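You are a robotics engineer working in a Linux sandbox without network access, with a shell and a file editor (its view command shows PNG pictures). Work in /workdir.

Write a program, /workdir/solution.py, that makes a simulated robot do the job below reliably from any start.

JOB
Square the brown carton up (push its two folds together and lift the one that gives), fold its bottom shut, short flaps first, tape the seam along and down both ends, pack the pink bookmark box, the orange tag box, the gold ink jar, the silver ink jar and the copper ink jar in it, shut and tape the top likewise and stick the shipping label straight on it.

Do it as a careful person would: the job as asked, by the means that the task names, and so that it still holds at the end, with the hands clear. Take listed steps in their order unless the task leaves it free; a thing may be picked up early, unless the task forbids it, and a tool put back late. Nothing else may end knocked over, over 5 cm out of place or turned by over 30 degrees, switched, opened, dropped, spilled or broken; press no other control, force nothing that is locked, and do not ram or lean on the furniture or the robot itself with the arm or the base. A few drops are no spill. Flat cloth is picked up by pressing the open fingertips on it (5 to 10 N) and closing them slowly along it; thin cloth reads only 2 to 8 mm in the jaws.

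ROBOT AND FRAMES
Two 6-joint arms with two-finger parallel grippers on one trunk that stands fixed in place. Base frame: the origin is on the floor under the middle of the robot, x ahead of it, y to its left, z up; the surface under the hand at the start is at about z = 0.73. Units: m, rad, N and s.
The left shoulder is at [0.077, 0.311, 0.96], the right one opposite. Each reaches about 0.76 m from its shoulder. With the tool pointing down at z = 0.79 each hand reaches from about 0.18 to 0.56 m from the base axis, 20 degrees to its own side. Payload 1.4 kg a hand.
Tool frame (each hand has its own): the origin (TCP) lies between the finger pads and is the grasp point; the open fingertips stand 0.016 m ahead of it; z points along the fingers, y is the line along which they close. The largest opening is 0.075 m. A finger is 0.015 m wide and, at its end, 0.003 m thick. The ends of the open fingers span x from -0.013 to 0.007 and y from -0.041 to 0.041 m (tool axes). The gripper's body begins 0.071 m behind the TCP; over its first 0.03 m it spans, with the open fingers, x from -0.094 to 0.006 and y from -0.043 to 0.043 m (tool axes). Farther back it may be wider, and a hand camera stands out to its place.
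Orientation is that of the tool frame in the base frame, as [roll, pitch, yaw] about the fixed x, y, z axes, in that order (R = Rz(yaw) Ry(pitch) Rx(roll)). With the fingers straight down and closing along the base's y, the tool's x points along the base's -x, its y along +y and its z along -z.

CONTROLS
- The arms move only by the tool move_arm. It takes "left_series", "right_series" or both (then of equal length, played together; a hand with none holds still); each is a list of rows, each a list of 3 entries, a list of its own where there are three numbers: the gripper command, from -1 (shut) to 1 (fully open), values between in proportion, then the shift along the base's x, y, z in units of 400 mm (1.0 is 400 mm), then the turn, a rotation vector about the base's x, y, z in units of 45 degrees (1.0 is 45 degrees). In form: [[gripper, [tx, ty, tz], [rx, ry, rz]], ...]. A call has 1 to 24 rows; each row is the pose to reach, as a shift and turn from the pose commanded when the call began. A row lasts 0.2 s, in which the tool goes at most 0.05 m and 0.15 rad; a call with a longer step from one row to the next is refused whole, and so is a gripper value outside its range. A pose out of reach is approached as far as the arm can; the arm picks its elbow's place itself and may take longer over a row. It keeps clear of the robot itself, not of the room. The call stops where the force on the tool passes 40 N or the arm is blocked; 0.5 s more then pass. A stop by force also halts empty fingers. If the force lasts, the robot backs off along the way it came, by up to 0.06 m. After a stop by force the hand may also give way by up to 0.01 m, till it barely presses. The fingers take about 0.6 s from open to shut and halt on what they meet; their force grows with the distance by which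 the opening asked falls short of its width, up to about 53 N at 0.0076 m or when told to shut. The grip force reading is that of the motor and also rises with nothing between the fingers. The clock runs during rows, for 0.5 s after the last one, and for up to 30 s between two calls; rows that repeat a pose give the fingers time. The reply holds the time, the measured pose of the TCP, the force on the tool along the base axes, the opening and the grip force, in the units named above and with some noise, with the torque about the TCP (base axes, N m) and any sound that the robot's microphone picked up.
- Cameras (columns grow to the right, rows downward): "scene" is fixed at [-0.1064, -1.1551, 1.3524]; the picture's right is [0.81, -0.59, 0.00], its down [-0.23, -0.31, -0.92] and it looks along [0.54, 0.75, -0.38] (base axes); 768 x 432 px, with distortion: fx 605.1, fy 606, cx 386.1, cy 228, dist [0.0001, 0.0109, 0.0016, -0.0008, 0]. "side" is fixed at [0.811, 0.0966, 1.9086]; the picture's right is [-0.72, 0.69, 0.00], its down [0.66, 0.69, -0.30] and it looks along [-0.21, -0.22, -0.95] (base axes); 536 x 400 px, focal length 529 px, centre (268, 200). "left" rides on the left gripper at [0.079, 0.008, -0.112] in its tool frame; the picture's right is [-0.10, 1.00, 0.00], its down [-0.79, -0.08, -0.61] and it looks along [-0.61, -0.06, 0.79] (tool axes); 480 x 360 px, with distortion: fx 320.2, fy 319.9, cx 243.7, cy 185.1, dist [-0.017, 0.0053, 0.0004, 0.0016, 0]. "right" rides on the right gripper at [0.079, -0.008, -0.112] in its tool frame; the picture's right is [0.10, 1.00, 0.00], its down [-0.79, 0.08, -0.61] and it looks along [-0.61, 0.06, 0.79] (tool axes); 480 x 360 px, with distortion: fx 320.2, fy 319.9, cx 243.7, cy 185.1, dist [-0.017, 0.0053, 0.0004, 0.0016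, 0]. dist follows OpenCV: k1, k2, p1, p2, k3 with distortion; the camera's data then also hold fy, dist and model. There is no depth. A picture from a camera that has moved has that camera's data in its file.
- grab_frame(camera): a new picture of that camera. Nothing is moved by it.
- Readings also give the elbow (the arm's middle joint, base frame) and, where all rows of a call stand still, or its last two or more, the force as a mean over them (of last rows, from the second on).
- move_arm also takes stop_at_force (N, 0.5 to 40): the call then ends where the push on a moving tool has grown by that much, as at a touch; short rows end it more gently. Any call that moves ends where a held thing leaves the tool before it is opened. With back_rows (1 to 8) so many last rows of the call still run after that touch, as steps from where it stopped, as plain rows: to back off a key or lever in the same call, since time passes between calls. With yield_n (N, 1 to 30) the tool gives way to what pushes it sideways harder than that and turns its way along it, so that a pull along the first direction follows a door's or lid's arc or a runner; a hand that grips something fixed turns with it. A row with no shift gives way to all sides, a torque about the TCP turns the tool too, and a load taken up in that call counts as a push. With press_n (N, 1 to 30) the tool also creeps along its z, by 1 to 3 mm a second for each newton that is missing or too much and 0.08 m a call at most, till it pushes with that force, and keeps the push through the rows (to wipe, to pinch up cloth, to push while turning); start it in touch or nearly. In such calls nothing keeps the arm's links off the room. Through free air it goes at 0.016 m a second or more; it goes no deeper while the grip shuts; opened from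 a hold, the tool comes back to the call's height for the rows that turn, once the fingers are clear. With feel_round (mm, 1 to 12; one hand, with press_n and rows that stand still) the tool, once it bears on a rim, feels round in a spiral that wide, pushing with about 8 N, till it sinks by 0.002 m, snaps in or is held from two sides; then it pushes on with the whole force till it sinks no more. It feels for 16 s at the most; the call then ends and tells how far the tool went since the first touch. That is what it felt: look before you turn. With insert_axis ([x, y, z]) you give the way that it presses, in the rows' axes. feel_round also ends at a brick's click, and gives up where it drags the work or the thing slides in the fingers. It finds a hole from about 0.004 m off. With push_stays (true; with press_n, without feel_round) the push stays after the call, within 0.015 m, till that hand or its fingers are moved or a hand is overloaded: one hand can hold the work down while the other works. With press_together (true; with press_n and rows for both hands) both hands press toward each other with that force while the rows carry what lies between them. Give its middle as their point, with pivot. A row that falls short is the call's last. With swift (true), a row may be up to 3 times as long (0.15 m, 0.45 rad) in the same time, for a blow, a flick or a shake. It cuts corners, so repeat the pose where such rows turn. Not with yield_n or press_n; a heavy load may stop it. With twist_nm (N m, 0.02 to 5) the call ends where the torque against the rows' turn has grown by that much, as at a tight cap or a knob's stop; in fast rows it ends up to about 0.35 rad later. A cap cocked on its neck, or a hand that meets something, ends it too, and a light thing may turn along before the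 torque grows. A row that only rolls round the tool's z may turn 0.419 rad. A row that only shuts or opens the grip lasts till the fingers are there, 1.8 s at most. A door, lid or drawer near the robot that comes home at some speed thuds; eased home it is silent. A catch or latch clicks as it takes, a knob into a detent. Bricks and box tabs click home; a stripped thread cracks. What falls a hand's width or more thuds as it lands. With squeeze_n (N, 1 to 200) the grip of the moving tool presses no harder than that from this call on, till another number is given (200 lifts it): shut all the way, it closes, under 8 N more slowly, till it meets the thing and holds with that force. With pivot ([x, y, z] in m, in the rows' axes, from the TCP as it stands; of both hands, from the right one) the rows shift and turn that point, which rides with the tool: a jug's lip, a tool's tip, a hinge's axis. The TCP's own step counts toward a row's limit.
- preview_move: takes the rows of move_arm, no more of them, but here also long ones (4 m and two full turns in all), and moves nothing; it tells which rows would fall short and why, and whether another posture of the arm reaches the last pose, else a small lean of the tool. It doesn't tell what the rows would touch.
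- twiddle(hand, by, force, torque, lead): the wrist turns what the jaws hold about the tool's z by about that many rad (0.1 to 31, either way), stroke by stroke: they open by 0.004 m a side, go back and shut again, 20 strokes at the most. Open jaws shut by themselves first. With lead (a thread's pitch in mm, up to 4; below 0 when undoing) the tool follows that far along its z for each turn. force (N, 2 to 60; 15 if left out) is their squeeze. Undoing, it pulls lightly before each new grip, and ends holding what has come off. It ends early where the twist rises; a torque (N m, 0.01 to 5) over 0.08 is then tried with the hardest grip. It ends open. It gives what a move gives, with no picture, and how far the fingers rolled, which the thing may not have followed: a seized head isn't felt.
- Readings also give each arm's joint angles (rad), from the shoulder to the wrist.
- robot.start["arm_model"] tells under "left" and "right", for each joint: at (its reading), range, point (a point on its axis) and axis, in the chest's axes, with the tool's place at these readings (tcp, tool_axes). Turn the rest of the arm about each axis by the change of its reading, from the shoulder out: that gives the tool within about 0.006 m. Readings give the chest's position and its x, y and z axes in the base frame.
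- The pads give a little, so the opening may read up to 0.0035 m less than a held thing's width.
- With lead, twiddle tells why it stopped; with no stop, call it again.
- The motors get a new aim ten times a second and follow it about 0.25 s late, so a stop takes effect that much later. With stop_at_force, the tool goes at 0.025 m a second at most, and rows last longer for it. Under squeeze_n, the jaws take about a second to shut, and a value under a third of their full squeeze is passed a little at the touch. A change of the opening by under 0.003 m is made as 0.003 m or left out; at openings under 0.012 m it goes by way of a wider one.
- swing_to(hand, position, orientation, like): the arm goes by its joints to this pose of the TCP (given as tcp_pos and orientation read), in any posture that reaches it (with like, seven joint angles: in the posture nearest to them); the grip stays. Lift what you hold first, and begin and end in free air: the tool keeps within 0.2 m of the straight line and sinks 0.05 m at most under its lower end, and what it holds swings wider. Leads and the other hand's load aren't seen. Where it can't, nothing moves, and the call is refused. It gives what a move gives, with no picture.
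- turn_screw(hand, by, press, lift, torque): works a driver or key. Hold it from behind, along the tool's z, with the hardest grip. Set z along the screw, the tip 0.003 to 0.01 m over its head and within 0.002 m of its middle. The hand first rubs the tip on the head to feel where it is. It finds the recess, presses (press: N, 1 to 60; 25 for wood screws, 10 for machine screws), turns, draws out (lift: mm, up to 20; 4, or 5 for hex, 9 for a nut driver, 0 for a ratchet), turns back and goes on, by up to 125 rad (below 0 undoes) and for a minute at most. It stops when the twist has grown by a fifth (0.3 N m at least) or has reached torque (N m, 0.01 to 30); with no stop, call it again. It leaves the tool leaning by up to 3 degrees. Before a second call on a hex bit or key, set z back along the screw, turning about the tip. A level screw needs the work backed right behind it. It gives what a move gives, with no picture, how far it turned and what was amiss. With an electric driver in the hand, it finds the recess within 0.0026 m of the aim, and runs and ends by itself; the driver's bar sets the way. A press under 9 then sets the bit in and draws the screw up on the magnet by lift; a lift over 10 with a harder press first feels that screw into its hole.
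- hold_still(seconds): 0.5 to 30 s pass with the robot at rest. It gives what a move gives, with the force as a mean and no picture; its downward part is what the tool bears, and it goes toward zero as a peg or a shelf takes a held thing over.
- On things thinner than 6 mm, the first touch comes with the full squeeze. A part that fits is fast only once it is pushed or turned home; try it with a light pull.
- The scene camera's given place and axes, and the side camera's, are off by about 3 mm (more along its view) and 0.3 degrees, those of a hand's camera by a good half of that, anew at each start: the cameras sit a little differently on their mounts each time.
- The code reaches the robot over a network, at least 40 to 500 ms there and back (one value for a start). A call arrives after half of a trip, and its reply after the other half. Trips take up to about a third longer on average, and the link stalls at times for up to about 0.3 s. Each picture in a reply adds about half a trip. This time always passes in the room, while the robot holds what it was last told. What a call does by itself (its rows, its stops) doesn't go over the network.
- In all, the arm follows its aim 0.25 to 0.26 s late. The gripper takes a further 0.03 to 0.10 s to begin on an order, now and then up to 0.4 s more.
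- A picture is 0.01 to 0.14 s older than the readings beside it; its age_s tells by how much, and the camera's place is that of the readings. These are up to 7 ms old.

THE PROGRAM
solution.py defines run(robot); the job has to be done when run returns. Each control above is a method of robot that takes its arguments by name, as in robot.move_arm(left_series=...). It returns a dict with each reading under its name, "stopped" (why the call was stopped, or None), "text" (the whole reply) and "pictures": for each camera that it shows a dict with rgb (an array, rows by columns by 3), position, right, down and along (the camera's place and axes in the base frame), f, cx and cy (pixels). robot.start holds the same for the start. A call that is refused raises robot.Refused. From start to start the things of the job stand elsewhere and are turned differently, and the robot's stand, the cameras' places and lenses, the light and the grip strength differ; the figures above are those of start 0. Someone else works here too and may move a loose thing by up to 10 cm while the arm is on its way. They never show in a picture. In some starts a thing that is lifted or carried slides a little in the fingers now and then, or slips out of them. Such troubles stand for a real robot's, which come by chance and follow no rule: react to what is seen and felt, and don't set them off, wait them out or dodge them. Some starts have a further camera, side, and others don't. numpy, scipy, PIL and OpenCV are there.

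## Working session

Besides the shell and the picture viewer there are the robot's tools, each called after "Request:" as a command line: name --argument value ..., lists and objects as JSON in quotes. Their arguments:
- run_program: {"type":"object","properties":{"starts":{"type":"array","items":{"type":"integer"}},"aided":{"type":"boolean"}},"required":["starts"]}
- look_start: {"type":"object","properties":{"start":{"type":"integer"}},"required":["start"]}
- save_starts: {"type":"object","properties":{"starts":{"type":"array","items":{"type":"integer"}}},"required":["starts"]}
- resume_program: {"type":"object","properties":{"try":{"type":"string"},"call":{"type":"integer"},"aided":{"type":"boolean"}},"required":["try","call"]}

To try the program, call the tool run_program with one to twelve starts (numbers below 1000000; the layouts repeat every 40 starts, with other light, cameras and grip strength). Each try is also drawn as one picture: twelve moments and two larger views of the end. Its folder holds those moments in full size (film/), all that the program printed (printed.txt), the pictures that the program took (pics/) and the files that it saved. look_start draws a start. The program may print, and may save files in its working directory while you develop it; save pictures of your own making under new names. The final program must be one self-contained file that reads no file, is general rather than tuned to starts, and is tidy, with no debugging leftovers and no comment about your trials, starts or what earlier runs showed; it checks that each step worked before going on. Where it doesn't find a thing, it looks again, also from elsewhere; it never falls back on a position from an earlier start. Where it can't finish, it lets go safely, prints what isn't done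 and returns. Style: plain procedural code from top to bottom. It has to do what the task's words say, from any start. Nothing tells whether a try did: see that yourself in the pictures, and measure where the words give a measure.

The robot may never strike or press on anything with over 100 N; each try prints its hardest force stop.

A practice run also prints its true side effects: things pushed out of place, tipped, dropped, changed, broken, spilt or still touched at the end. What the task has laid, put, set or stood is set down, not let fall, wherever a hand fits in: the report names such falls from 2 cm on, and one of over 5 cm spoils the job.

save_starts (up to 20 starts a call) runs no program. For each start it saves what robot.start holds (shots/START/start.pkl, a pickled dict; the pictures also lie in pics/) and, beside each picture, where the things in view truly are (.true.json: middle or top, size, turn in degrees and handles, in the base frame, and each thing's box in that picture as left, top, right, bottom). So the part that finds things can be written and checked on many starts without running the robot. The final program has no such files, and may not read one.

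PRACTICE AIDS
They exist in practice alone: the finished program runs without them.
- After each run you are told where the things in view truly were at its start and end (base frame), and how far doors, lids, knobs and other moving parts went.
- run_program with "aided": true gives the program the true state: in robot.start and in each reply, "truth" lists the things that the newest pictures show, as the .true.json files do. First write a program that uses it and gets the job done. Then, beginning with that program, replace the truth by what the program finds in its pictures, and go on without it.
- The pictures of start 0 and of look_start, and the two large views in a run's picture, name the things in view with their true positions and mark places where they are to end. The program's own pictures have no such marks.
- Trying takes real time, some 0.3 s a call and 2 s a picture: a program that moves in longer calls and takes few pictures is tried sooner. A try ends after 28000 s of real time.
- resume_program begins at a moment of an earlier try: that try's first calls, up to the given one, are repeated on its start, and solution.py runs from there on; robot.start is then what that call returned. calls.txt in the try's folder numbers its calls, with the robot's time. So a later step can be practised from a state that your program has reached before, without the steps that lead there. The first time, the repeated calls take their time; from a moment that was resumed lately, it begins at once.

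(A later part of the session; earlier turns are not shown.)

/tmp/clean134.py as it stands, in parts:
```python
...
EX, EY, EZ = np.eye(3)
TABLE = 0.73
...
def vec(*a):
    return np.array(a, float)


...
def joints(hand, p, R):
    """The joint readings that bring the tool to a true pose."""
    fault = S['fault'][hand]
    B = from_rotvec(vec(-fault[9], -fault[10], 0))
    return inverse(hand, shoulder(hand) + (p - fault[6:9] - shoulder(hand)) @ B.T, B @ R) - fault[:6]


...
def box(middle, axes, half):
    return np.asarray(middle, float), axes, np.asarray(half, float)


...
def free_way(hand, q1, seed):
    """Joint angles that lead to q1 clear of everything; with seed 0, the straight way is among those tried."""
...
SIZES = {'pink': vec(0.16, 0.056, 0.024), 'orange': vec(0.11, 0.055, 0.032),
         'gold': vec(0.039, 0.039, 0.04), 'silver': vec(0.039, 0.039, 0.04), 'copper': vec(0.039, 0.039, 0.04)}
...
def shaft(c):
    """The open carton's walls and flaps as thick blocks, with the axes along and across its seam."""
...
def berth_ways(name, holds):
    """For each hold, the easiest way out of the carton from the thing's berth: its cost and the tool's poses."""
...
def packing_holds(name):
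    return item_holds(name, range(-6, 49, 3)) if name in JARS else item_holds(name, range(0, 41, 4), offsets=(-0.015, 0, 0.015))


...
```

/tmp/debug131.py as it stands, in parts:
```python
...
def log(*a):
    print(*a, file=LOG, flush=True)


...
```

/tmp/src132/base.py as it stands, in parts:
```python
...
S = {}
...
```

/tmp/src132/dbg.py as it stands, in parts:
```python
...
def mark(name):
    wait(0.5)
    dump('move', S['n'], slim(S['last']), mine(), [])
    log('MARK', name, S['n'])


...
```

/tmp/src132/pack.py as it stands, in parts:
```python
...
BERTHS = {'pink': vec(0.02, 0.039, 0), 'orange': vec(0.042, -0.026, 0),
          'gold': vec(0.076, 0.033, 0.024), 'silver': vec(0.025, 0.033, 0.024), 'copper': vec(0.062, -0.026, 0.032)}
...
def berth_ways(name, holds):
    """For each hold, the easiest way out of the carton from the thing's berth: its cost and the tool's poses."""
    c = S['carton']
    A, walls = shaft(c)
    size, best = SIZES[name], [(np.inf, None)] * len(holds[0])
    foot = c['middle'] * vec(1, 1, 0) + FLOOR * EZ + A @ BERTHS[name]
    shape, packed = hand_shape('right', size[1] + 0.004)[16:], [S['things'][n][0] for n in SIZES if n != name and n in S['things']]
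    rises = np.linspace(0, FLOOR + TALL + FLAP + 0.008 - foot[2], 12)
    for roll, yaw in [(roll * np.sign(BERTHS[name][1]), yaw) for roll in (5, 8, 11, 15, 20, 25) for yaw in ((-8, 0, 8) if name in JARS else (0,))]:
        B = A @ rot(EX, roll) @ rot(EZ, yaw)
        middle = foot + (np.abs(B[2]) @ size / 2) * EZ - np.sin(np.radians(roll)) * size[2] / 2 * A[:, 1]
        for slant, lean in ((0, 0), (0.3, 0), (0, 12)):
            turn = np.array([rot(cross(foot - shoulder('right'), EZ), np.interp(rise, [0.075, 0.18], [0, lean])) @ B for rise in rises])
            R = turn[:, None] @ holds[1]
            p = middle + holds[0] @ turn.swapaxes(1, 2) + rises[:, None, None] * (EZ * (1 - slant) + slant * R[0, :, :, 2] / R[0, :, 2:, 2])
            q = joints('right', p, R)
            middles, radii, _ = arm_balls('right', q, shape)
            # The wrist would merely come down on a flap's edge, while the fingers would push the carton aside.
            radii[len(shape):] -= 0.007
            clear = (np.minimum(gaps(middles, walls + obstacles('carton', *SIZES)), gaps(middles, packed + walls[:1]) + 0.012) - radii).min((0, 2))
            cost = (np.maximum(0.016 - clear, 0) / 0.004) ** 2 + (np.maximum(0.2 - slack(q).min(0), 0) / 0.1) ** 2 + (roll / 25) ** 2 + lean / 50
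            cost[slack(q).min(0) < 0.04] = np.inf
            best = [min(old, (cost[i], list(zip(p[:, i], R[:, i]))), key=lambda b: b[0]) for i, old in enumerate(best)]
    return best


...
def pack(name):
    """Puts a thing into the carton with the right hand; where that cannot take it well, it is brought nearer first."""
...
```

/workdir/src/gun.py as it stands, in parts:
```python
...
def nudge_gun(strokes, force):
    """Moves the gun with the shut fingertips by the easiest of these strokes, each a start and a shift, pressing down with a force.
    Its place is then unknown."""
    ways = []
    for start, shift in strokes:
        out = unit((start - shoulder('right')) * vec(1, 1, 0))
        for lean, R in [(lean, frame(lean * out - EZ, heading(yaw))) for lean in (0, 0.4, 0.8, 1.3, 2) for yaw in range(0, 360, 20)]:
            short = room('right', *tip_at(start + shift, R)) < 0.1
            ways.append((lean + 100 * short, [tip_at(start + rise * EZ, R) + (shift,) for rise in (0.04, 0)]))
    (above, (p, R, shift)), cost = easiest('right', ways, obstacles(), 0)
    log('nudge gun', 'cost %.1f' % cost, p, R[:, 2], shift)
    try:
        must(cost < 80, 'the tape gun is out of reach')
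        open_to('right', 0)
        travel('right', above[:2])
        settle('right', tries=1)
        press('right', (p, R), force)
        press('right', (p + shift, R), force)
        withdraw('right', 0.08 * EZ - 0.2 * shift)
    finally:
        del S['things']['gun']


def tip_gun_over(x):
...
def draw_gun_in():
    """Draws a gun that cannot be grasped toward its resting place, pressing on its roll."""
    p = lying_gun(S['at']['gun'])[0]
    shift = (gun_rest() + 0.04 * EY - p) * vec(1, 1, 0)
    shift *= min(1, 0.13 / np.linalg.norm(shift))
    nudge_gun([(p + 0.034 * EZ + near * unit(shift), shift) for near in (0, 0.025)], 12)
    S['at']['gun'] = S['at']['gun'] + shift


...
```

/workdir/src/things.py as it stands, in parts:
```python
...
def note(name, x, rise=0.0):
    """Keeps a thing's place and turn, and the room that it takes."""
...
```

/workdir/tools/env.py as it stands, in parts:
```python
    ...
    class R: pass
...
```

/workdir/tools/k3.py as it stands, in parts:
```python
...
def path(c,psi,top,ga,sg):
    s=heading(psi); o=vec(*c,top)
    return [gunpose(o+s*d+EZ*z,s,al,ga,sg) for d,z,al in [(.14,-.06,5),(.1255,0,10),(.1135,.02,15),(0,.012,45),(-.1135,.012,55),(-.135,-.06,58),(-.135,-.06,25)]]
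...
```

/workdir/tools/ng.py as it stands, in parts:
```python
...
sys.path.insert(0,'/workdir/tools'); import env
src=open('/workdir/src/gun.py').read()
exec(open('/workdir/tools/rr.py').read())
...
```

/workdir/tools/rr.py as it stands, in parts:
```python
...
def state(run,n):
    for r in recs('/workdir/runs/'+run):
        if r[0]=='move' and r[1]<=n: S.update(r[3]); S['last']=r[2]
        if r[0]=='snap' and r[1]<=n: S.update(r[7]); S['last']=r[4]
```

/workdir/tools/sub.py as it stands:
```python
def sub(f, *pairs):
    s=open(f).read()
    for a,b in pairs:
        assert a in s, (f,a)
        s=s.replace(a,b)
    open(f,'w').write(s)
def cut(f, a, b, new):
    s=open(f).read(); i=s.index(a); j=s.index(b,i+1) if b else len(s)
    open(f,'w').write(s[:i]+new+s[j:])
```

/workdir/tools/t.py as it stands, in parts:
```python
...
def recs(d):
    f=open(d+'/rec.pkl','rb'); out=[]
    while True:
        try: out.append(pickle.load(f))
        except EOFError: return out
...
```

```bash
cd /workdir; cat tools/rr.py; cat > tools/g513.py <<'E'
import sys
sys.path.insert(0,'/workdir/tools'); import env
exec(open('/workdir/tools/rr.py').read())
import json
from PIL import Image
class Done(Exception): pass
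def tr(*a,**k): raise Done()
state('132_start494',369)
print({k:len(v) for k,v in S['things'].items()})
print(S['things'].get('beyond'), S['things'].get('board'))
j=json.load(open('/workdir/runs/135_start513/pics/456_scene.json')); print(j)
E
python3 tools/g513.py 2>&1 | tail -8; grep -n "def easiest" -A22 src/base.py; grep -n "def obstacles" -A10 src/*.py; grep -n "beyond'" src/*.py; grep -n "def pose_costs" -A22 src/base.py;  grep -n "^def press" -A22 src/*.py
```

```text
import sys
sys.path.insert(0,'tools')
from env import *
def state(run,n):
    for r in recs('/workdir/runs/'+run):
        if r[0]=='move' and r[1]<=n: S.update(r[3]); S['last']=r[2]
        if r[0]=='snap' and r[1]<=n: S.update(r[7]); S['last']=r[4]
{'beyond': 2, 'carton': 12, 'label': 2, 'tray': 1, 'pink': 1, 'orange': 1, 'gold': 1, 'copper': 1, 'silver': 1}
[(array([1.013, 0.   , 0.73 ]), array([[1., 0., 0.],
       [0., 1., 0.],
       [0., 0., 1.]]), array([0.25, 1.  , 0.3 ])), (array([0.7  , 0.645, 0.73 ]), array([[1., 0., 0.],
       [0., 1., 0.],
       [0., 0., 1.]]), array([0.5 , 0.3 , 0.11]))] None
{'position': [0.1407, -1.2417, 1.2664], 'right': [0.9413, -0.3375, 0.0], 'down': [-0.1109, -0.3094, -0.9444], 'along': [0.3187, 0.889, -0.3287], 'f': 605.1, 'cx': 386.1, 'cy': 228.0, 'fy': 606.0, 'dist': [0.0001, 0.0109, 0.0016, -0.0008, 0], 'model': 'radial', 'age_s': 0.08}
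511:def easiest(hand, ways, boxes, opening=None):
512-    """Of (extra cost, list of poses), the list that the arm can follow most easily, with its cost."""
513-    p, R = [np.array([at[i] for _, way in ways for at in way]) for i in (0, 1)]
514-    costs = pose_costs(hand, p, R, boxes, None, opening).reshape(len(ways), -1).max(1) + [extra for extra, _ in ways]
515-    return ways[costs.argmin()][1], costs.min()
516-
517-
518-def joint_line(corners, step):
519-    path = [corners[0][None]]
520-    for a, b in zip(corners, corners[1:]):
521-        n = int(np.abs(b - a).max() / step) + 1
522-        path.append(a + (b - a) * np.arange(1, n + 1)[:, None] / n)
523-    return np.vstack(path)
524-
525-
526-def travel(hand, target, roughly=False):
527-    """Takes a hand by its joints to a pose, on a way that keeps clear of the things and of the other arm.
528-    Where the robot will not go the whole way, it tries another; roughly, it is content with as far as it got.
529-    An arm that merely sags under its load may be taken for blocked."""
530-    for k in range(3):
531-        arrived = play({hand: [(q, np.zeros(3)) for q in free_way(hand, joints(hand, *target), k)]})
532-        if arrived and (hand in S['astray'] or (lag(hand) > 0.008 and hand not in S['taken'])):
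533-            anchor(hand)
src/base.py:371:def obstacles(*but):
src/base.py-372-    """The table, the robot's trunk and the known things as boxes, without those named."""
src/base.py-373-    fixed = [box([0.7, 0, TABLE - 0.2], np.eye(3), [0.55, 2, 0.2]), box([-0.12, 0, 0.59], np.eye(3), [0.3, 0.42, 0.3]),
src/base.py-374-             box([-0.19, 0, 0.9], np.eye(3), [0.3, 0.35, 0.1])]
src/base.py-375-    return fixed + [b for name, boxes in S['things'].items() if name not in but for b in boxes]
src/base.py-376-
src/base.py-377-
src/base.py-378-def hand_shape(hand, opening=None):
src/base.py-379-    """Balls that cover a hand and what it holds: tool x, y, z, radius and the gap that each should keep."""
src/base.py-380-    half = ((S['grip'][hand] + 1) * 0.0375 if opening is None else opening) / 2
src/base.py-381-    balls = []
src/survey.py:112:    S['things']['beyond'] = [box([S['edge'] + 0.72, 0, TABLE], np.eye(3), [0.25, 1, 0.3]), box([0.7, side + 0.34, TABLE], np.eye(3), [0.5, 0.3, 0.11])]
src/survey.py:117:    S['things'], S['nudge'], S['cast'] = {'beyond': [box([0.7, 0, TABLE], np.eye(3), [0.5, 1, 0.11])]}, {}, {}
src/survey.py:127:    S['things']['beyond'].append(box([x[0] + 0.55, 0, 0.9], np.eye(3), [0.25, 1, 0.2]))
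src/things.py:60:    return [b for name, boxes in S['things'].items() if name not in but + ('tray', 'beyond') for b in boxes]
448:def pose_costs(hand, p, R, boxes, other=None, opening=None, soft=()):
449-    """What speaks against each of many tool poses: joints near their ends, boxes and the other arm too near.
450-    The fingers' ends may touch the soft boxes."""
451-    q = joints(hand, p, R)
452-    free = slack(q)
453-    cost, ok = np.full(len(q), np.inf), free > 0.08
454-    if ok.any():
455-        middles, radii, gap = arm_balls(hand, q[ok], hand_shape(hand, opening))
456-        d = gaps(middles, boxes)
457-        if len(soft):
458-            d[:, 12:] = np.minimum(d[:, 12:], gaps(middles[:, 12:], soft) + 0.003)
459-        wrist = np.linalg.norm((middles[:, -7] - shoulder(hand))[:, :2], axis=1)
460-        cost[ok] = (np.maximum(0.45 - free[ok], 0) / 0.25) ** 2 + (np.maximum(0.16 - wrist, 0) / 0.03) ** 2
461-        cost[ok] += (np.maximum(0.16 - np.linalg.norm(middles[:, 64:86] - shoulder(hand), axis=-1).min(-1), 0) / 0.02) ** 2
462-        if other is not None:
463-            d = np.minimum(d, apart(middles, OTHER[hand], other) - 0.01)
464-            cost[ok] += (np.maximum(0.16 - crowding(hand, q[ok], other), 0) / 0.01) ** 2
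465-        clear = ((d - radii) / gap).min(-1)
466-        cost[ok] += (np.maximum(1.3 - clear, 0) / 0.6) ** 2 + (np.maximum(0.5 - clear, 0) / 0.12) ** 2
467-    return cost
468-
469-
470-def touches(at, into, **more):
src/base.py:329:def press(hand, at, force):
src/base.py-330-    """Presses down at a pose with as much of a force as the soft arm gives without taking itself for blocked."""
src/base.py-331-    force = min(force, force * 0.075 / (lead(hand, at, -force * EZ, S['point'][hand]) + 1e-9))
src/base.py-332-    must(any(go(hand, at + (-share * force * EZ,), step=0.01) for share in (1, 0.7)), 'the %s hand cannot press there' % hand)
src/base.py-333-
src/base.py-334-
src/base.py-335-def stay(*hands, rows=2, **options):
src/base.py-336-    return play({h: [(S['want'][h], S['push'][h])] * rows for h in hands}, **options)
src/base.py-337-
src/base.py-338-
src/base.py-339-def settle(*hands, tol=0.0015, tries=3):
src/base.py-340-    """Leads the joints of hands in free air on till they stand where they are wanted."""
src/base.py-341-    for _ in range(tries):
src/base.py-342-        off = [h for h in hands if lag(h) > tol]
src/base.py-343-        if not off:
src/base.py-344-            return
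src/base.py-345-        for h in off:
src/base.py-346-            miss = S['want'][h] - read_joints(h)
src/base.py-347-            miss[np.abs(miss) < 0.002] = 0
src/base.py-348-            way = S['way'][h]
src/base.py-349-            S['trim'][h] = np.clip(S['trim'][h] + 0.8 * miss * np.abs(way), -0.12, 0.12)
src/base.py-350-            S['way'][h] = np.where(miss == 0, way, np.sign(miss) * np.where(way * miss > 0, 1, 0.7))
src/base.py-351-        stay(*off)
--
src/flaps.py:145:def press_pose(end, height, back=0.075):
src/flaps.py-146-    """The left hand over the near end of the seam, a finger on either side of it."""
src/flaps.py-147-    middle, along = seam(S['carton'], end)
src/flaps.py-148-    return tip_at(middle - back * along + height * EZ, frame(along - EZ, -EZ), FACE)
src/flaps.py-149-
src/flaps.py-150-
src/flaps.py:151:def press_flaps(end):
src/flaps.py-152-    """The left hand's open fingers, one on each long flap, press both shut and stay there."""
src/flaps.py-153-    across, bias = cross(EZ, seam(S['carton'], end)[1]), np.zeros(3)
src/flaps.py-154-    open_to('left', 0.075)
src/flaps.py-155-    travel('left', shifted(press_pose(end, 0.075), -0.006 * across))
src/flaps.py-156-    settle('left', tries=2)
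src/flaps.py-157-    S['point']['left'] = FACE
src/flaps.py-158-    for height, aside, opening, force in ((0.048, -0.006, 0.075, 0), (0.03, 0.005, 0.075, 1.5), (0.018, 0.01, 0.068, 3.5), (0.008, 0.008, 0.058, 5.5),
src/flaps.py-159-                                          (0, 0.004, 0.05, 8), (0, 0.004, 0.05, 13)):
src/flaps.py-160-        open_to('left', opening)
src/flaps.py-161-        p, R = shifted(press_pose(end, height), aside * across)
src/flaps.py-162-        press('left', (p + bias, R), force)
src/flaps.py-163-        miss = p + R @ FACE - tip('left')
src/flaps.py-164-        bias = np.clip(bias + 0.6 * miss, -0.015, 0.015) * vec(1, 1, 0)
src/flaps.py-165-        log('   press', height, (-1000 * miss @ shaft(S['carton'])[0]).round(0))
src/flaps.py-166-    must(np.linalg.norm(miss) < 0.028 and miss[2] > -0.008, 'the long flaps do not go down')
src/flaps.py-167-    note_carton(bent(S['carton'], range(4 * end, 4 * end + 4), 90))
src/flaps.py-168-
src/flaps.py-169-
src/flaps.py-170-def bear(hand, spots, force, others, sweep=()):
src/flaps.py-171-    """Presses down on the easiest of some spots of the carton, clear of the other arm at these joint angles."""
src/flaps.py-172-    p, R = [np.concatenate(part) for part in zip(*[touching(spot, tool_axes(), -EZ) for spot in spots])]
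src/flaps.py-173-    boxes = obstacles('carton') + list(sweep)
--
src/label.py:117:def press_label():
src/label.py-118-    """Presses the label on all over with the right fingertips, from its middle outward."""
src/label.py-119-    place, axes = find_label()
src/label.py-120-    spots = [place + axes @ (0.38 * LABEL * vec(a, b, 0)) for a, b in ((0, 0), (-1, 0), (-1, 1), (0, 1), (1, 1), (1, 0), (1, -1), (0, -1), (-1, -1))]
src/label.py-121-    spots = [at for at in spots if gaps(at - 0.003 * EZ, plates(S['carton'])) < 0.003]
src/label.py-122-    S['grip']['right'] = -1
src/label.py-123-    cost = np.max([pose_costs('right', *touching(at + rise * EZ, tool_axes(), -EZ), obstacles('carton'), None, 0, plates(S['carton']))
src/label.py-124-                   for at in spots for rise in (0, 0.02)], 0) + 3 * (1 + tool_axes()[:, 2, 2]) ** 2
src/label.py-125-    R = tool_axes()[cost.argmin()]
src/label.py-126-    log('rub', 'cost %.1f' % cost.min())
src/label.py-127-    travel('right', touching(place + 0.03 * EZ, R, -EZ))
src/label.py-128-    for at in spots:
src/label.py-129-        above = touching(at + 0.018 * EZ, R, -EZ)
src/label.py-130-        go('right', above, shifted(above, -0.015 * EZ), touching(at, R, -EZ) + (-6 * EZ,), step=0.012, rest=2)
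src/label.py-131-        go('right', above + (0 * EZ,), step=0.012, rest=0)
src/label.py-132-    lift_off('right')
src/label.py-133-    view_carton(hand='right')
src/label.py-134-    askew = wrap(bearing(find_label()[1][:, 0]) - bearing(S['carton']['axes'][:, 0]), 180)
src/label.py-135-    if abs(askew) > 10:
src/label.py-136-        print('Not done: the label is stuck on %.0f degrees askew.' % abs(askew))
```

```bash
cd /workdir; cat > /tmp/e1.py <<'E'
exec(open('tools/sub.py').read())
sub('src/gun.py',
("""    Its place is then unknown.\"\"\"
    ways = []
""","""    Where the gun has got to there is room for them as well. Its place is then unknown.\"\"\"
    ways, far = [], S['things']['beyond']
    S['things']['beyond'] = [(middle + 0.09 * EX * (strokes[0][0][0] > S['edge'] + 0.38), axes, half) for middle, axes, half in far]
"""),
("""    finally:
        del S['things']['gun']
""","""    finally:
        del S['things']['gun']
        S['things']['beyond'] = far
"""),
("for near in (0, 0.025)], 12)","for near in (0, 0.025, 0.036)], 12)"),
("ways.append((lean + 100 * short,","ways.append((lean + 100 * short + k,"),
("    for start, shift in strokes:\n","    for k, (start, shift) in enumerate(strokes):\n"),
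)
E
cp src/gun.py /tmp/gun134.py; cp src/pack.py /tmp/pack134.py; python3 /tmp/e1.py
cat > tools/ng2.py <<'E'
import sys
sys.path.insert(0,'/workdir/tools'); import env
exec(open('/workdir/tools/rr.py').read())
class Done(Exception): pass
real=env.travel
def tr(hand,target,**k):
    w=free_way(hand,joints(hand,*target),0); print('  way',len(w)); raise Done()
env.travel=tr; env.open_to=lambda *a:None
state('132_start494',369)
def t(f,*a):
    t0=time.time()
    try: f(*a)
    except Done: print('  ok %.1fs'%(time.time()-t0))
    except Trouble as e: print('  ',e)
for edge in (0.25,0.29):
  S['edge']=edge; S['things']['beyond'][0]=box([edge + 0.72, 0, TABLE], np.eye(3), [0.25, 1, 0.3])
  for x in [(0.755,-0.435,100),(0.78,-0.45,100),(0.6865,-0.4445,82),(0.60,-0.825,37),(0.72,-0.6,0),(0.5,-0.6,200)]:
    note('gun',vec(*x)); print(x); t(draw_gun_in)
  for x in [(0.445,-0.559,81),(0.65,-0.48,100)]:
    print('tip',x); t(tip_gun_over,vec(*x))
E
python3 tools/ng2.py 2>&1 | tail -70
```

```text
(0.6865, -0.4445, 82)
nudge gun cost 0.8 [ 0.677 -0.443  0.806] [ 0.609 -0.14  -0.781] [-0.126 -0.033  0.   ]
travel right 0.009 [0.042 0.039]
  way 6
  ok 0.1s
(0.6, -0.825, 37)
nudge gun cost 3.1 [ 0.578 -0.794  0.8  ] [ 0.648 -0.616 -0.447] [-0.059  0.116  0.   ]
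travel right 0.009 [0.042 0.039]
  way 10
  ok 0.0s
(0.72, -0.6, 0)
nudge gun cost 2.1 [ 0.707 -0.595  0.8  ] [ 0.814 -0.37  -0.447] [-0.124  0.04   0.   ]
travel right 0.009 [0.042 0.039]
  way 10
  ok 0.1s
(0.5, -0.6, 200)
nudge gun cost 0.4 [ 0.495 -0.598  0.808] [ 0.307 -0.209 -0.928] [-0.06  0.09  0.  ]
travel right 0.009 [0.042 0.039]
  way 7
  ok 0.1s
tip (0.445, -0.559, 81)
nudge gun cost 0.1 [ 0.395 -0.552  0.834] [ 0. -0. -1.] [ 0.084 -0.013 -0.   ]
travel right 0.003 [0.042 0.025]
  way 9
  ok 0.1s
tip (0.65, -0.48, 100)
nudge gun cost 0.8 [ 0.591 -0.486  0.83 ] [ 0.59  -0.206 -0.781] [ 0.084  0.015 -0.   ]
travel right 0.003 [0.042 0.025]
  way 8
  ok 0.0s
(0.755, -0.435, 100)
nudge gun cost 1.5 [ 0.742 -0.434  0.803] [ 0.778 -0.151 -0.61 ] [-0.126 -0.03   0.   ]
travel right 0.009 [0.042 0.039]
  way 7
  ok 0.0s
(0.78, -0.45, 100)
nudge gun cost 2.8 [ 0.766 -0.448  0.8  ] [ 0.876 -0.182 -0.447] [-0.128 -0.023  0.   ]
travel right 0.009 [0.042 0.039]
  way 9
  ok 0.0s
(0.6865, -0.4445, 82)
nudge gun cost 0.8 [ 0.677 -0.443  0.806] [ 0.609 -0.14  -0.781] [-0.126 -0.033  0.   ]
travel right 0.009 [0.042 0.039]
  way 6
  ok 0.1s
(0.6, -0.825, 37)
nudge gun cost 3.1 [ 0.578 -0.794  0.8  ] [ 0.648 -0.616 -0.447] [-0.059  0.116  0.   ]
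travel right 0.009 [0.042 0.039]
  way 10
  ok 0.0s
(0.72, -0.6, 0)
nudge gun cost 2.1 [ 0.707 -0.595  0.8  ] [ 0.814 -0.37  -0.447] [-0.124  0.04   0.   ]
travel right 0.009 [0.042 0.039]
  way 10
  ok 0.0s
(0.5, -0.6, 200)
nudge gun cost 0.4 [ 0.495 -0.598  0.808] [ 0.307 -0.209 -0.928] [-0.06  0.09  0.  ]
travel right 0.009 [0.042 0.039]
  way 7
  ok 0.1s
tip (0.445, -0.559, 81)
nudge gun cost 0.1 [ 0.395 -0.552  0.834] [ 0. -0. -1.] [ 0.084 -0.013 -0.   ]
travel right 0.003 [0.042 0.025]
  way 9
  ok 0.0s
tip (0.65, -0.48, 100)
nudge gun cost 0.8 [ 0.591 -0.486  0.83 ] [ 0.59  -0.206 -0.781] [ 0.084  0.015 -0.   ]
travel right 0.003 [0.042 0.025]
  way 8
  ok 0.0s
```

```bash
cd /workdir; cat > tools/bw.py <<'E'
import sys
sys.path.insert(0,'/workdir/tools'); import env
exec(open('/workdir/tools/rr.py').read())
run=sys.argv[1]
rs=[r for r in recs('/workdir/runs/'+run)]
n=None
for r in rs:
    st = r[3] if r[0]=='move' else r[7] if r[0]=='snap' else None
    if st and st.get('taken',{}).get('right',(None,))[0]=='pink': n=r[1]; break
print(n); state(run,n-8)
c=S['carton']; print(c['middle'],c['flaps'].round(0))
A=shaft(c)[0]
for name in SIZES:
    holds=packing_holds(name); t0=time.time(); ways=berth_ways(name,holds)
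    g=np.array([w[0] for w in ways]); print(name,'%.1fs'%(time.time()-t0),np.sort(g)[:12].round(1))
    for i in np.argsort(g)[:3]:
        mid=np.array([(p-R@holds[1][i].T@holds[0][i]-c['middle']*vec(1,1,0)-TABLE*EZ)@A for p,R in ways[i][1]])
        B=A.T@ways[i][1][-1][1]@holds[1][i].T
        print('  ',i,'roll %.0f'%np.degrees(np.arcsin(B[2,1])),'along',(1000*mid[::2,0]).round(),'across',(1000*mid[:,1]).round(),'z',(1000*mid[[0,-1],2]).round())
E
ls runs | grep -E "^13[123]_" | head -40 | tr '\n' ' '; python3 tools/bw.py 132_start493 2>&1 | tail -24
```

```text
131_start472 131_start473 131_start474 131_start475 131_start476 131_start477 131_start478 131_start479 131_start480 131_start481 131_start482 131_start483 132_start484 132_start485 132_start486 132_start487 132_start488 132_start489 132_start490 132_start491 132_start492 132_start493 132_start494 132_start495 133_start484 133_start485 133_start486 133_start487 133_start488 133_start489 133_start490 133_start491 413
[ 0.427 -0.204  0.783] [90. 90. 90. 90.  1.  2.  1.  0.]
pink 0.3s [ 3.5  4.6  4.7  5.8  6.3  9.9 14.5 15.5 15.7 17.3 18.6 28.9]
   14 roll 20 along [20. 20. 20. 20. 20. 20.] across [35. 35. 35. 35. 35. 35. 35. 35. 35. 35. 35. 35.] z [ 28. 213.]
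   3 roll 20 along [20. 20. 20. 20. 20. 20.] across [35. 35. 35. 35. 35. 35. 35. 35. 35. 35. 35. 35.] z [ 28. 213.]
   7 roll 20 along [20. 20. 20. 20. 20. 20.] across [35. 35. 35. 35. 35. 35. 35. 35. 35. 35. 35. 35.] z [ 28. 213.]
orange 0.3s [ 8.   8.5  8.6  8.7  8.9  9.6 10.8 12.2 13.  13.2 16.1 16.3]
   16 roll 2 along [42. 42. 42. 42. 42. 42.] across [-24. -24. -24. -24. -24. -24. -24. -24. -24. -24. -24. -24.] z [ 27. 212.]
   19 roll 2 along [42. 42. 42. 42. 42. 42.] across [-24. -24. -24. -24. -24. -24. -24. -24. -24. -24. -24. -24.] z [ 27. 212.]
   20 roll 2 along [42. 42. 42. 42. 42. 42.] across [-24. -24. -24. -24. -24. -24. -24. -24. -24. -24. -24. -24.] z [ 27. 212.]
gold 0.5s [ 0.2  0.2  0.2  0.2  1.2  6.9 17.5 33.4 54.2 66.1 84.3 96.4]
   17 roll 11 along [76. 76. 76. 76. 76. 76.] across [29. 29. 29. 29. 29. 29. 29. 29. 29. 29. 29. 29.] z [ 55. 216.]
   18 roll 11 along [76. 76. 76. 76. 76. 76.] across [29. 29. 29. 29. 29. 29. 29. 29. 29. 29. 29. 29.] z [ 55. 216.]
   16 roll 11 along [76. 76. 76. 76. 76. 76.] across [29. 29. 29. 29. 29. 29. 29. 29. 29. 29. 29. 29.] z [ 55. 216.]
silver 0.5s [ 1.8  5.5  7.7 13.3 18.  24.  32.  37.  49.3 51.6 67.1 69.3]
   6 roll 11 along [25. 25. 25. 25. 25. 25.] across [29. 29. 29. 29. 29. 29. 29. 29. 29. 29. 29. 29.] z [ 54. 216.]
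   7 roll 11 along [25. 25. 25. 25. 25. 25.] across [29. 29. 29. 29. 29. 29. 29. 29. 29. 29. 29. 29.] z [ 55. 216.]
   5 roll 8 along [25. 24. 22. 21. 19. 18.] across [30. 30. 29. 28. 28. 27. 27. 26. 25. 25. 24. 23.] z [ 54. 215.]
copper 0.5s [ 0.2  0.6  0.8  2.   3.5  4.2  6.7  9.2 12.  24.9 41.6 58. ]
   13 roll -11 along [62. 62. 62. 62. 62. 62.] across [-22. -22. -22. -22. -22. -22. -22. -22. -22. -22. -22. -22.] z [ 62. 216.]
   14 roll -8 along [62. 62. 62. 62. 62. 62.] across [-23. -23. -23. -23. -23. -23. -23. -23. -23. -23. -23. -23.] z [ 62. 215.]
   12 roll -4 along [62. 62. 62. 62. 62. 62.] across [-22. -22. -22. -22. -22. -22. -22. -22. -22. -22. -22. -22.] z [ 62. 216.]
```

```bash
cd /workdir; for r in 132_start493 131_start474 132_start487; do python3 tools/bw.py $r 2>&1 | grep -E "^(pink|orange|gold|silver|copper)" | cut -c1-60; done > /tmp/before.txt; cat > /tmp/e2.py <<'E'
exec(open('tools/sub.py').read())
sub('src/pack.py',
("""    \"\"\"For each hold, the easiest way out of the carton from the thing's berth: its cost and the tool's poses.\"\"\"""",
"""    \"\"\"For each hold, the easiest way out of the carton from the thing's berth: its cost and the tool's poses.
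    The way passes the flaps' edges nearer to the middle, so that the thing does not come down on them.\"\"\""""),
("""    for roll, yaw in [(roll * np.sign""","""    inset = np.interp(rises - rises[-1], [-0.085, -0.035], [0, 1])[:, None, None] * (A @ (np.sign(BERTHS[name]) * vec(-0.011, -0.015, 0)))
    for roll, yaw in [(roll * np.sign"""),
("p = middle + holds[0] @ turn.swapaxes(1, 2) + rises","p = middle + inset + holds[0] @ turn.swapaxes(1, 2) + rises"),
)
E
python3 /tmp/e2.py; for r in 132_start493 131_start474 132_start487; do python3 tools/bw.py $r 2>&1 | grep -E "^(pink|orange|gold|silver|copper)" | cut -c1-60; done > /tmp/after.txt; paste /tmp/before.txt /tmp/after.txt; python3 tools/bw.py 132_start493 | grep -A1 -E "^(pink|orange|gold|silver|copper)"
```

```text
pink 0.3s [ 3.5  4.6  4.7  5.8  6.3  9.9 14.5 15.5 15.7 17.3	pink 0.3s [ 3.5  4.6  4.7  5.8  6.3  9.9 14.5 15.5 15.7 17.3
orange 0.3s [ 8.   8.5  8.6  8.7  8.9  9.6 10.8 12.2 13.  13	orange 0.3s [ 8.   8.5  8.6  8.7  9.   9.6 10.8 12.2 13.2 13
gold 0.5s [ 0.2  0.2  0.2  0.2  1.2  6.9 17.5 33.4 54.2 66.1	gold 0.5s [ 0.2  0.2  0.2  0.7  1.2  6.9 17.5 33.4 54.2 66.1
silver 0.5s [ 1.8  5.5  7.7 13.3 18.  24.  32.  37.  49.3 51	silver 0.5s [ 1.8  5.5  7.7 13.3 17.9 24.  32.  37.  49.2 51
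copper 0.5s [ 0.2  0.6  0.8  2.   3.5  4.2  6.7  9.2 12.  24	copper 0.5s [ 0.3  0.8  0.8  2.   3.7  4.6  7.5 12.  13.1 24
pink 0.2s [ 3.5  4.6  4.6  4.7  5.8  6.3 14.5 15.5 15.7 17.3	pink 0.3s [ 3.5  4.6  4.6  4.7  5.8  6.3 14.5 15.5 15.7 17.3
orange 0.2s [ 4.4  4.6  4.9  7.1  7.2  7.2  8.4 10.5 11.4 12	orange 0.3s [ 4.4  4.6  5.   7.1  7.2  7.2  8.4 10.5 11.4 12
gold 0.5s [ 0.2  0.2  0.2  0.2  1.2  6.9 17.5 33.4 54.2 66.1	gold 0.5s [ 0.2  0.2  0.2  0.7  1.2  6.9 17.5 33.4 54.2 66.1
silver 0.5s [ 1.8  5.5  7.7 13.3 17.9 24.  31.9 37.  49.1 51	silver 0.5s [ 1.8  5.5  7.7 13.3 17.9 24.  31.8 37.  49.1 51
copper 0.5s [ 0.1  0.5  0.6  2.   3.5  4.2  6.7  9.2 11.7 24	copper 0.5s [ 0.1  0.6  0.6  2.   3.5  4.6  7.5 11.8 13.1 24
pink 0.3s [ 3.5  4.6  4.7  5.8  6.3  9.9 14.5 15.5 15.7 17.3 18.6 28.9]
   14 roll 20 along [20. 20. 20. 20. 12.  9.] across [35. 35. 35. 35. 35. 35. 35. 30. 25. 20. 20. 20.] z [ 28. 213.]
--
orange 0.3s [ 8.   8.5  8.6  8.7  9.   9.6 10.8 12.2 13.2 13.2 16.1 16.3]
   16 roll 2 along [42. 42. 42. 42. 34. 31.] across [-24. -24. -24. -24. -24. -24. -24. -18. -13.  -9.  -9.  -9.] z [ 27. 212.]
--
gold 0.5s [ 0.2  0.2  0.2  0.7  1.2  6.9 17.5 33.4 54.2 66.1 84.3 96.4]
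   17 roll 11 along [76. 76. 76. 73. 67. 65.] across [29. 29. 29. 29. 29. 29. 26. 21. 17. 14. 14. 14.] z [ 55. 216.]
--
silver 0.5s [ 1.8  5.5  7.7 13.3 17.9 24.  32.  37.  49.2 51.6 67.1 69.3]
   6 roll 11 along [25. 25. 25. 22. 16. 14.] across [29. 29. 29. 29. 29. 29. 26. 21. 17. 14. 14. 14.] z [ 54. 216.]
--
copper 0.5s [ 0.3  0.8  0.8  2.   3.7  4.6  7.5 12.  13.1 24.9 41.6 58. ]
   13 roll -0 along [62. 62. 62. 59. 52. 51.] across [-23. -23. -23. -23. -23. -23. -19. -14. -10.  -8.  -8.  -8.] z [ 62. 215.]
```

```bash
cd /workdir; python3 tools/clean.py && python3 tools/wrap.py; cp solution.py /tmp/clean136.py; diff /tmp/clean134.py solution.py; python3 -m pyflakes solution.py 2>/dev/null | head; python3 -c "import ast;ast.parse(open('solution.py').read())"; md5sum solution.py
```

```text
unused top: []
2657 lines; longest [176, 187, 188, 193, 194]
2736 lines; 0 over 150; longest [147, 147, 148, 149, 149]
2143,2145c2143,2146
<     Its place is then unknown."""
<     ways = []
<     for start, shift in strokes:
---
>     Where the gun has got to there is room for them as well. Its place is then unknown."""
>     ways, far = [], S['things']['beyond']
>     S['things']['beyond'] = [(middle + 0.09 * EX * (strokes[0][0][0] > S['edge'] + 0.38), axes, half) for middle, axes, half in far]
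>     for k, (start, shift) in enumerate(strokes):
2149c2150
<             ways.append((lean + 100 * short, [tip_at(start + rise * EZ, R) + (shift,) for rise in (0.04, 0)]))
---
>             ways.append((lean + 100 * short + k, [tip_at(start + rise * EZ, R) + (shift,) for rise in (0.04, 0)]))
2160a2162
>         S['things']['beyond'] = far
2176c2178
<     nudge_gun([(p + 0.034 * EZ + near * unit(shift), shift) for near in (0, 0.025)], 12)
---
>     nudge_gun([(p + 0.034 * EZ + near * unit(shift), shift) for near in (0, 0.025, 0.036)], 12)
2373c2375,2376
<     """For each hold, the easiest way out of the carton from the thing's berth: its cost and the tool's poses."""
---
>     """For each hold, the easiest way out of the carton from the thing's berth: its cost and the tool's poses.
>     The way passes the flaps' edges nearer to the middle, so that the thing does not come down on them."""
2379a2383
>     inset = np.interp(rises - rises[-1], [-0.085, -0.035], [0, 1])[:, None, None] * (A @ (np.sign(BERTHS[name]) * vec(-0.011, -0.015, 0)))
2387c2391,2392
<             p = middle + holds[0] @ turn.swapaxes(1, 2) + rises[:, None, None] * (EZ * (1 - slant) + slant * R[0, :, :, 2] / R[0, :, 2:, 2])
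---
>             p = middle + inset + holds[0] @ turn.swapaxes(1, 2) + rises[:, None,
>                                                                         None] * (EZ * (1 - slant) + slant * R[0, :, :, 2] / R[0, :, 2:, 2])
e506719bcdbeee278edbe933d3d67a0f  solution.py
```

```bash
cd /workdir; cat > /tmp/e3.py <<'E'
exec(open('tools/sub.py').read())
sub('src/pack.py',
("""            p = middle + inset + holds[0] @ turn.swapaxes(1, 2) + rises[:, None, None] * (EZ * (1 - slant) + slant * R[0, :, :, 2] / R[0, :, 2:, 2])
""","""            up = EZ * (1 - slant) + slant * R[0, :, :, 2] / R[0, :, 2:, 2]
            p = middle + inset + holds[0] @ turn.swapaxes(1, 2) + rises[:, None, None] * up
"""))
E
python3 /tmp/e3.py; python3 tools/bw.py 132_start493 | grep -A1 -E "^(pink)"; python3 tools/clean.py && python3 tools/wrap.py; cp solution.py /tmp/clean136.py; md5sum solution.py; grep -c "log(\|mark(\|truth" solution.py
```

```text
pink 0.3s [ 3.5  4.6  4.7  5.8  6.3  9.9 14.5 15.5 15.7 17.3 18.6 28.9]
   14 roll 20 along [20. 20. 20. 20. 12.  9.] across [35. 35. 35. 35. 35. 35. 35. 30. 25. 20. 20. 20.] z [ 28. 213.]
unused top: []
2658 lines; longest [176, 187, 188, 193, 194]
2736 lines; 0 over 150; longest [147, 147, 148, 149, 149]
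28e5aa4b61c102b921e6bc58be63c982  solution.py
3
```

Request:
run_program --starts '[520,521,522,523,524,525,526,527,528,529,530,531]'

```text
start 520: the program ran to its end; ended at 2338 s after 1165 calls; force stops 0; side effects: none; picture: runs/136_start520/film.png
truly, at the start (base frame, m): brown carton middle [0.503, -0.152, 0.732], turned -91.0 degrees; pink bookmark box middle [0.391, 0.108, 0.746], turned -94.0 degrees; brown carton inside top [0.459, -0.151, 0.808], turned -91.0 degrees; orange tag box middle [0.476, 0.102, 0.75], turned -94.0 degrees; gold ink jar middle [0.558, 0.16, 0.754], turned -94.0 degrees; silver ink jar middle [0.554, 0.096, 0.754], turned -94.0 degrees; copper ink jar middle [0.549, 0.032, 0.754], turned -94.0 degrees; shipping label middle [0.65, 0.035, 0.805], turned -85.0 degrees; brown carton left bottom flap middle [0.419, -0.116, 0.738], turned to 0.0 degrees (shut 90.0, open 0.0); brown carton front bottom flap middle [0.414, -0.151, 0.732], turned to 0.0 degrees (shut 90.0, open 0.0); brown carton back bottom flap middle [0.412, -0.301, 0.741], turned to 0.0 degrees (shut 90.0, open 0.0); brown carton left wall middle [0.504, -0.117, 0.738], turned to 2.0 degrees (shut 90.0, open 0.0); brown carton right bottom flap middle [0.415, -0.336, 0.734], turned to -0.0 degrees (shut 90.0, open 0.0); brown carton back wall middle [0.501, -0.302, 0.741], turned to 178.0 degrees (shut 90.0, open 0.0); brown carton right wall middle [0.5, -0.337, 0.734], turned to 2.0 degrees (shut 90.0, open 0.0); brown carton left top flap middle [0.589, -0.118, 0.738], turned to 0.0 degrees (shut 90.0, open 0.0)
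truly, at the end (base frame, m): brown carton middle [0.515, -0.15, 0.782], turned -49.0 degrees; shipping label middle [0.478, -0.182, 0.835], turned -139.0 degrees; brown carton back top flap middle [0.429, -0.227, 0.833], turned to 90.0 degrees (shut 90.0, open 0.0); brown carton right top flap middle [0.506, -0.257, 0.829], turned to 89.9 degrees (shut 90.0, open 0.0); brown carton back wall middle [0.4, -0.252, 0.782], turned to 90.6 degrees (shut 90.0, open 0.0); brown carton right wall middle [0.531, -0.285, 0.782], turned to 89.4 degrees (shut 90.0, open 0.0); red tape gun middle [0.489, -0.592, 0.759], turned 18.0 degrees; brown carton front top flap middle [0.486, -0.175, 0.833], turned to 90.2 degrees (shut 90.0, open 0.0); brown carton left top flap middle [0.409, -0.145, 0.827], turned to 93.1 degrees (shut 90.0, open 0.0); brown carton back bottom flap middle [0.429, -0.227, 0.732], turned to 90.0 degrees (shut 90.0, open 0.0); brown carton left wall middle [0.384, -0.116, 0.782], turned to 89.4 degrees (shut 90.0, open 0.0); order tray middle [0.459, 0.086, 0.735], turned -93.0 degrees; orange t-shirt middle [0.701, 0.353, 0.766], its own corners (two of the hem, then the upper outer ends) [[0.705, 0.274, 0.735], [0.697, 0.346, 0.735], [0.799, 0.402, 0.735], [0.624, 0.298, 0.735]], the middle of its top edge [0.724, 0.437, 0.739], 21% lying open; shirt basket middle [0.71, 0.35, 0.772], turned 0.0 degrees
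truly, parts that move: brown carton left bottom flap turns from 90 (shut) to 0 (open) degrees: 0 at the start, 0 to 97.7 on the way, 89.7 at the end; brown carton front bottom flap turns from 90 (shut) to 0 (open) degrees: 0 at the start, 0 to 90.3 on the way, 90 at the end; brown carton back bottom flap turns from 90 (shut) to 0 (open) degrees: 0 at the start, -3.7 to 90.3 on the way, 90 at the end; brown carton left wall turns from 90 (shut) to 0 (open) degrees: 2 at the start, 2 to 135 on the way, 89.4 at the end; brown carton right bottom flap turns from 90 (shut) to 0 (open) degrees: -0 at the start, -2.1 to 172 on the way, 89.7 at the end; brown carton back wall turns from 90 (shut) to 0 (open) degrees: 178 at the start, 45 to 178 on the way, 90.6 at the end; brown carton right wall turns from 90 (shut) to 0 (open) degrees: 2 at the start, 2 to 135 on the way, 89.4 at the end; brown carton left top flap turns from 90 (shut) to 0 (open) degrees: 0 at the start, -4 to 172 on the way, 93.1 at the end
While squaring the carton up: the fold does not give.
While packing the orange tag box: the orange tag box was moved.
While packing the orange tag box: the orange tag box was moved.
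While packing the gold ink jar: the gold ink jar was moved.
While packing the silver ink jar: the silver ink jar was moved.
While packing the silver ink jar: the silver ink jar slipped from the fingers.
While packing the copper ink jar: the copper ink jar was moved.
While shutting and taping the top: the right arm was stopped on its way.
While shutting and taping the top: the tape gun slipped from the fingers.
The carton is packed, taped and labelled.

start 521: the program ran to its end; ended at 2600 s after 1291 calls; force stops 1, the hardest at 40 N; side effects: none; picture: runs/136_start521/film.png
truly, at the start (base frame, m): brown carton middle [0.481, -0.198, 0.732], turned -62.0 degrees; pink bookmark box middle [0.393, 0.101, 0.746], turned -86.0 degrees; brown carton inside top [0.442, -0.219, 0.808], turned -62.0 degrees; orange tag box middle [0.478, 0.107, 0.75], turned -86.0 degrees; gold ink jar middle [0.551, 0.177, 0.754], turned -86.0 degrees; silver ink jar middle [0.556, 0.113, 0.754], turned -86.0 degrees; copper ink jar middle [0.56, 0.049, 0.754], turned -86.0 degrees; shipping label middle [0.688, 0.034, 0.805], turned -76.0 degrees; brown carton left bottom flap middle [0.39, -0.207, 0.738], turned to 0.0 degrees (shut 90.0, open 0.0); brown carton front bottom flap middle [0.403, -0.24, 0.732], turned to 0.0 degrees (shut 90.0, open 0.0); brown carton left wall middle [0.465, -0.167, 0.738], turned to 2.0 degrees (shut 90.0, open 0.0); brown carton left top flap middle [0.54, -0.127, 0.738], turned to 0.0 degrees (shut 90.0, open 0.0); brown carton front top flap middle [0.56, -0.157, 0.732], turned to 0.0 degrees (shut 90.0, open 0.0); brown carton back bottom flap middle [0.474, -0.372, 0.741], turned to 0.0 degrees (shut 90.0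, open 0.0); brown carton back wall middle [0.552, -0.331, 0.741], turned to 178.0 degrees (shut 90.0, open 0.0); brown carton right bottom flap middle [0.493, -0.402, 0.734], turned to -0.0 degrees (shut 90.0, open 0.0)
truly, at the end (base frame, m): brown carton middle [0.522, -0.163, 0.782], turned -47.0 degrees; shipping label middle [0.49, -0.193, 0.835], turned -137.0 degrees; brown carton back top flap middle [0.439, -0.243, 0.833], turned to 90.0 degrees (shut 90.0, open 0.0); brown carton back wall middle [0.41, -0.268, 0.782], turned to 90.8 degrees (shut 90.0, open 0.0); brown carton right top flap middle [0.516, -0.27, 0.829], turned to 89.8 degrees (shut 90.0, open 0.0); brown carton right wall middle [0.542, -0.298, 0.782], turned to 89.2 degrees (shut 90.0, open 0.0); brown carton left top flap middle [0.417, -0.161, 0.829], turned to 90.2 degrees (shut 90.0, open 0.0); brown carton front top flap middle [0.494, -0.189, 0.833], turned to 90.1 degrees (shut 90.0, open 0.0); red tape gun middle [0.505, -0.591, 0.759], turned 2.0 degrees; brown carton back bottom flap middle [0.439, -0.243, 0.732], turned to 90.0 degrees (shut 90.0, open 0.0); brown carton left wall middle [0.391, -0.133, 0.782], turned to 89.2 degrees (shut 90.0, open 0.0); order tray middle [0.473, 0.108, 0.735], turned -86.0 degrees; orange t-shirt middle [0.701, 0.353, 0.766], its own corners (two of the hem, then the upper outer ends) [[0.705, 0.274, 0.735], [0.697, 0.346, 0.735], [0.799, 0.402, 0.735], [0.624, 0.298, 0.735]], the middle of its top edge [0.724, 0.437, 0.739], 21% lying open; shirt basket middle [0.71, 0.35, 0.772], turned 0.0 degrees
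truly, parts that move: brown carton left bottom flap turns from 90 (shut) to 0 (open) degrees: 0 at the start, 0 to 97.4 on the way, 89.7 at the end; brown carton front bottom flap turns from 90 (shut) to 0 (open) degrees: 0 at the start, 0 to 90.3 on the way, 90 at the end; brown carton left wall turns from 90 (shut) to 0 (open) degrees: 2 at the start, 2 to 135 on the way, 89.2 at the end; brown carton left top flap turns from 90 (shut) to 0 (open) degrees: 0 at the start, -3.5 to 172 on the way, 90.2 at the end; brown carton front top flap turns from 90 (shut) to 0 (open) degrees: 0 at the start, 0 to 90.3 on the way, 90.1 at the end; brown carton back bottom flap turns from 90 (shut) to 0 (open) degrees: 0 at the start, -2.9 to 90.3 on the way, 90 at the end; brown carton back wall turns from 90 (shut) to 0 (open) degrees: 178 at the start, 45 to 178 on the way, 90.8 at the end; brown carton right bottom flap turns from 90 (shut) to 0 (open) degrees: -0 at the start, -2.8 to 172 on the way, 89.7 at the end
While shutting and taping the bottom: the right arm was stopped on its way.
While shutting and taping the bottom: the tape gun stood on edge.
While shutting and taping the top: the tape does not run down both ends.
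While shutting and taping the top: the tape tore.
While shutting and taping the top: the right arm was stopped on its way.
The carton is packed, taped and labelled.

start 522: the program ran to its end; ended at 1708 s after 875 calls; force stops 0; side effects: none; picture: runs/136_start522/film.png
truly, at the start (base frame, m): brown carton middle [0.481, -0.097, 0.732], turned -74.0 degrees; pink bookmark box middle [0.392, 0.152, 0.746], turned -89.0 degrees; brown carton inside top [0.438, -0.109, 0.808], turned -74.0 degrees; orange tag box middle [0.477, 0.153, 0.75], turned -89.0 degrees; gold ink jar middle [0.554, 0.217, 0.754], turned -89.0 degrees; silver ink jar middle [0.555, 0.153, 0.754], turned -89.0 degrees; copper ink jar middle [0.556, 0.089, 0.754], turned -89.0 degrees; shipping label middle [0.691, 0.084, 0.805], turned -95.0 degrees; brown carton left bottom flap middle [0.39, -0.086, 0.738], turned to 0.0 degrees (shut 90.0, open 0.0); brown carton front bottom flap middle [0.396, -0.121, 0.732], turned to 0.0 degrees (shut 90.0, open 0.0); brown carton left wall middle [0.471, -0.063, 0.738], turned to 2.0 degrees (shut 90.0, open 0.0); brown carton back bottom flap middle [0.437, -0.265, 0.741], turned to 0.0 degrees (shut 90.0, open 0.0); brown carton right bottom flap middle [0.45, -0.298, 0.734], turned to -0.0 degrees (shut 90.0, open 0.0); brown carton back wall middle [0.522, -0.241, 0.741], turned to 178.0 degrees (shut 90.0, open 0.0); brown carton left top flap middle [0.553, -0.04, 0.738], turned to 0.0 degrees (shut 90.0, open 0.0); brown carton front top flap middle [0.567, -0.073, 0.732], turned to 0.0 degrees (shut 90.0, open 0.0)
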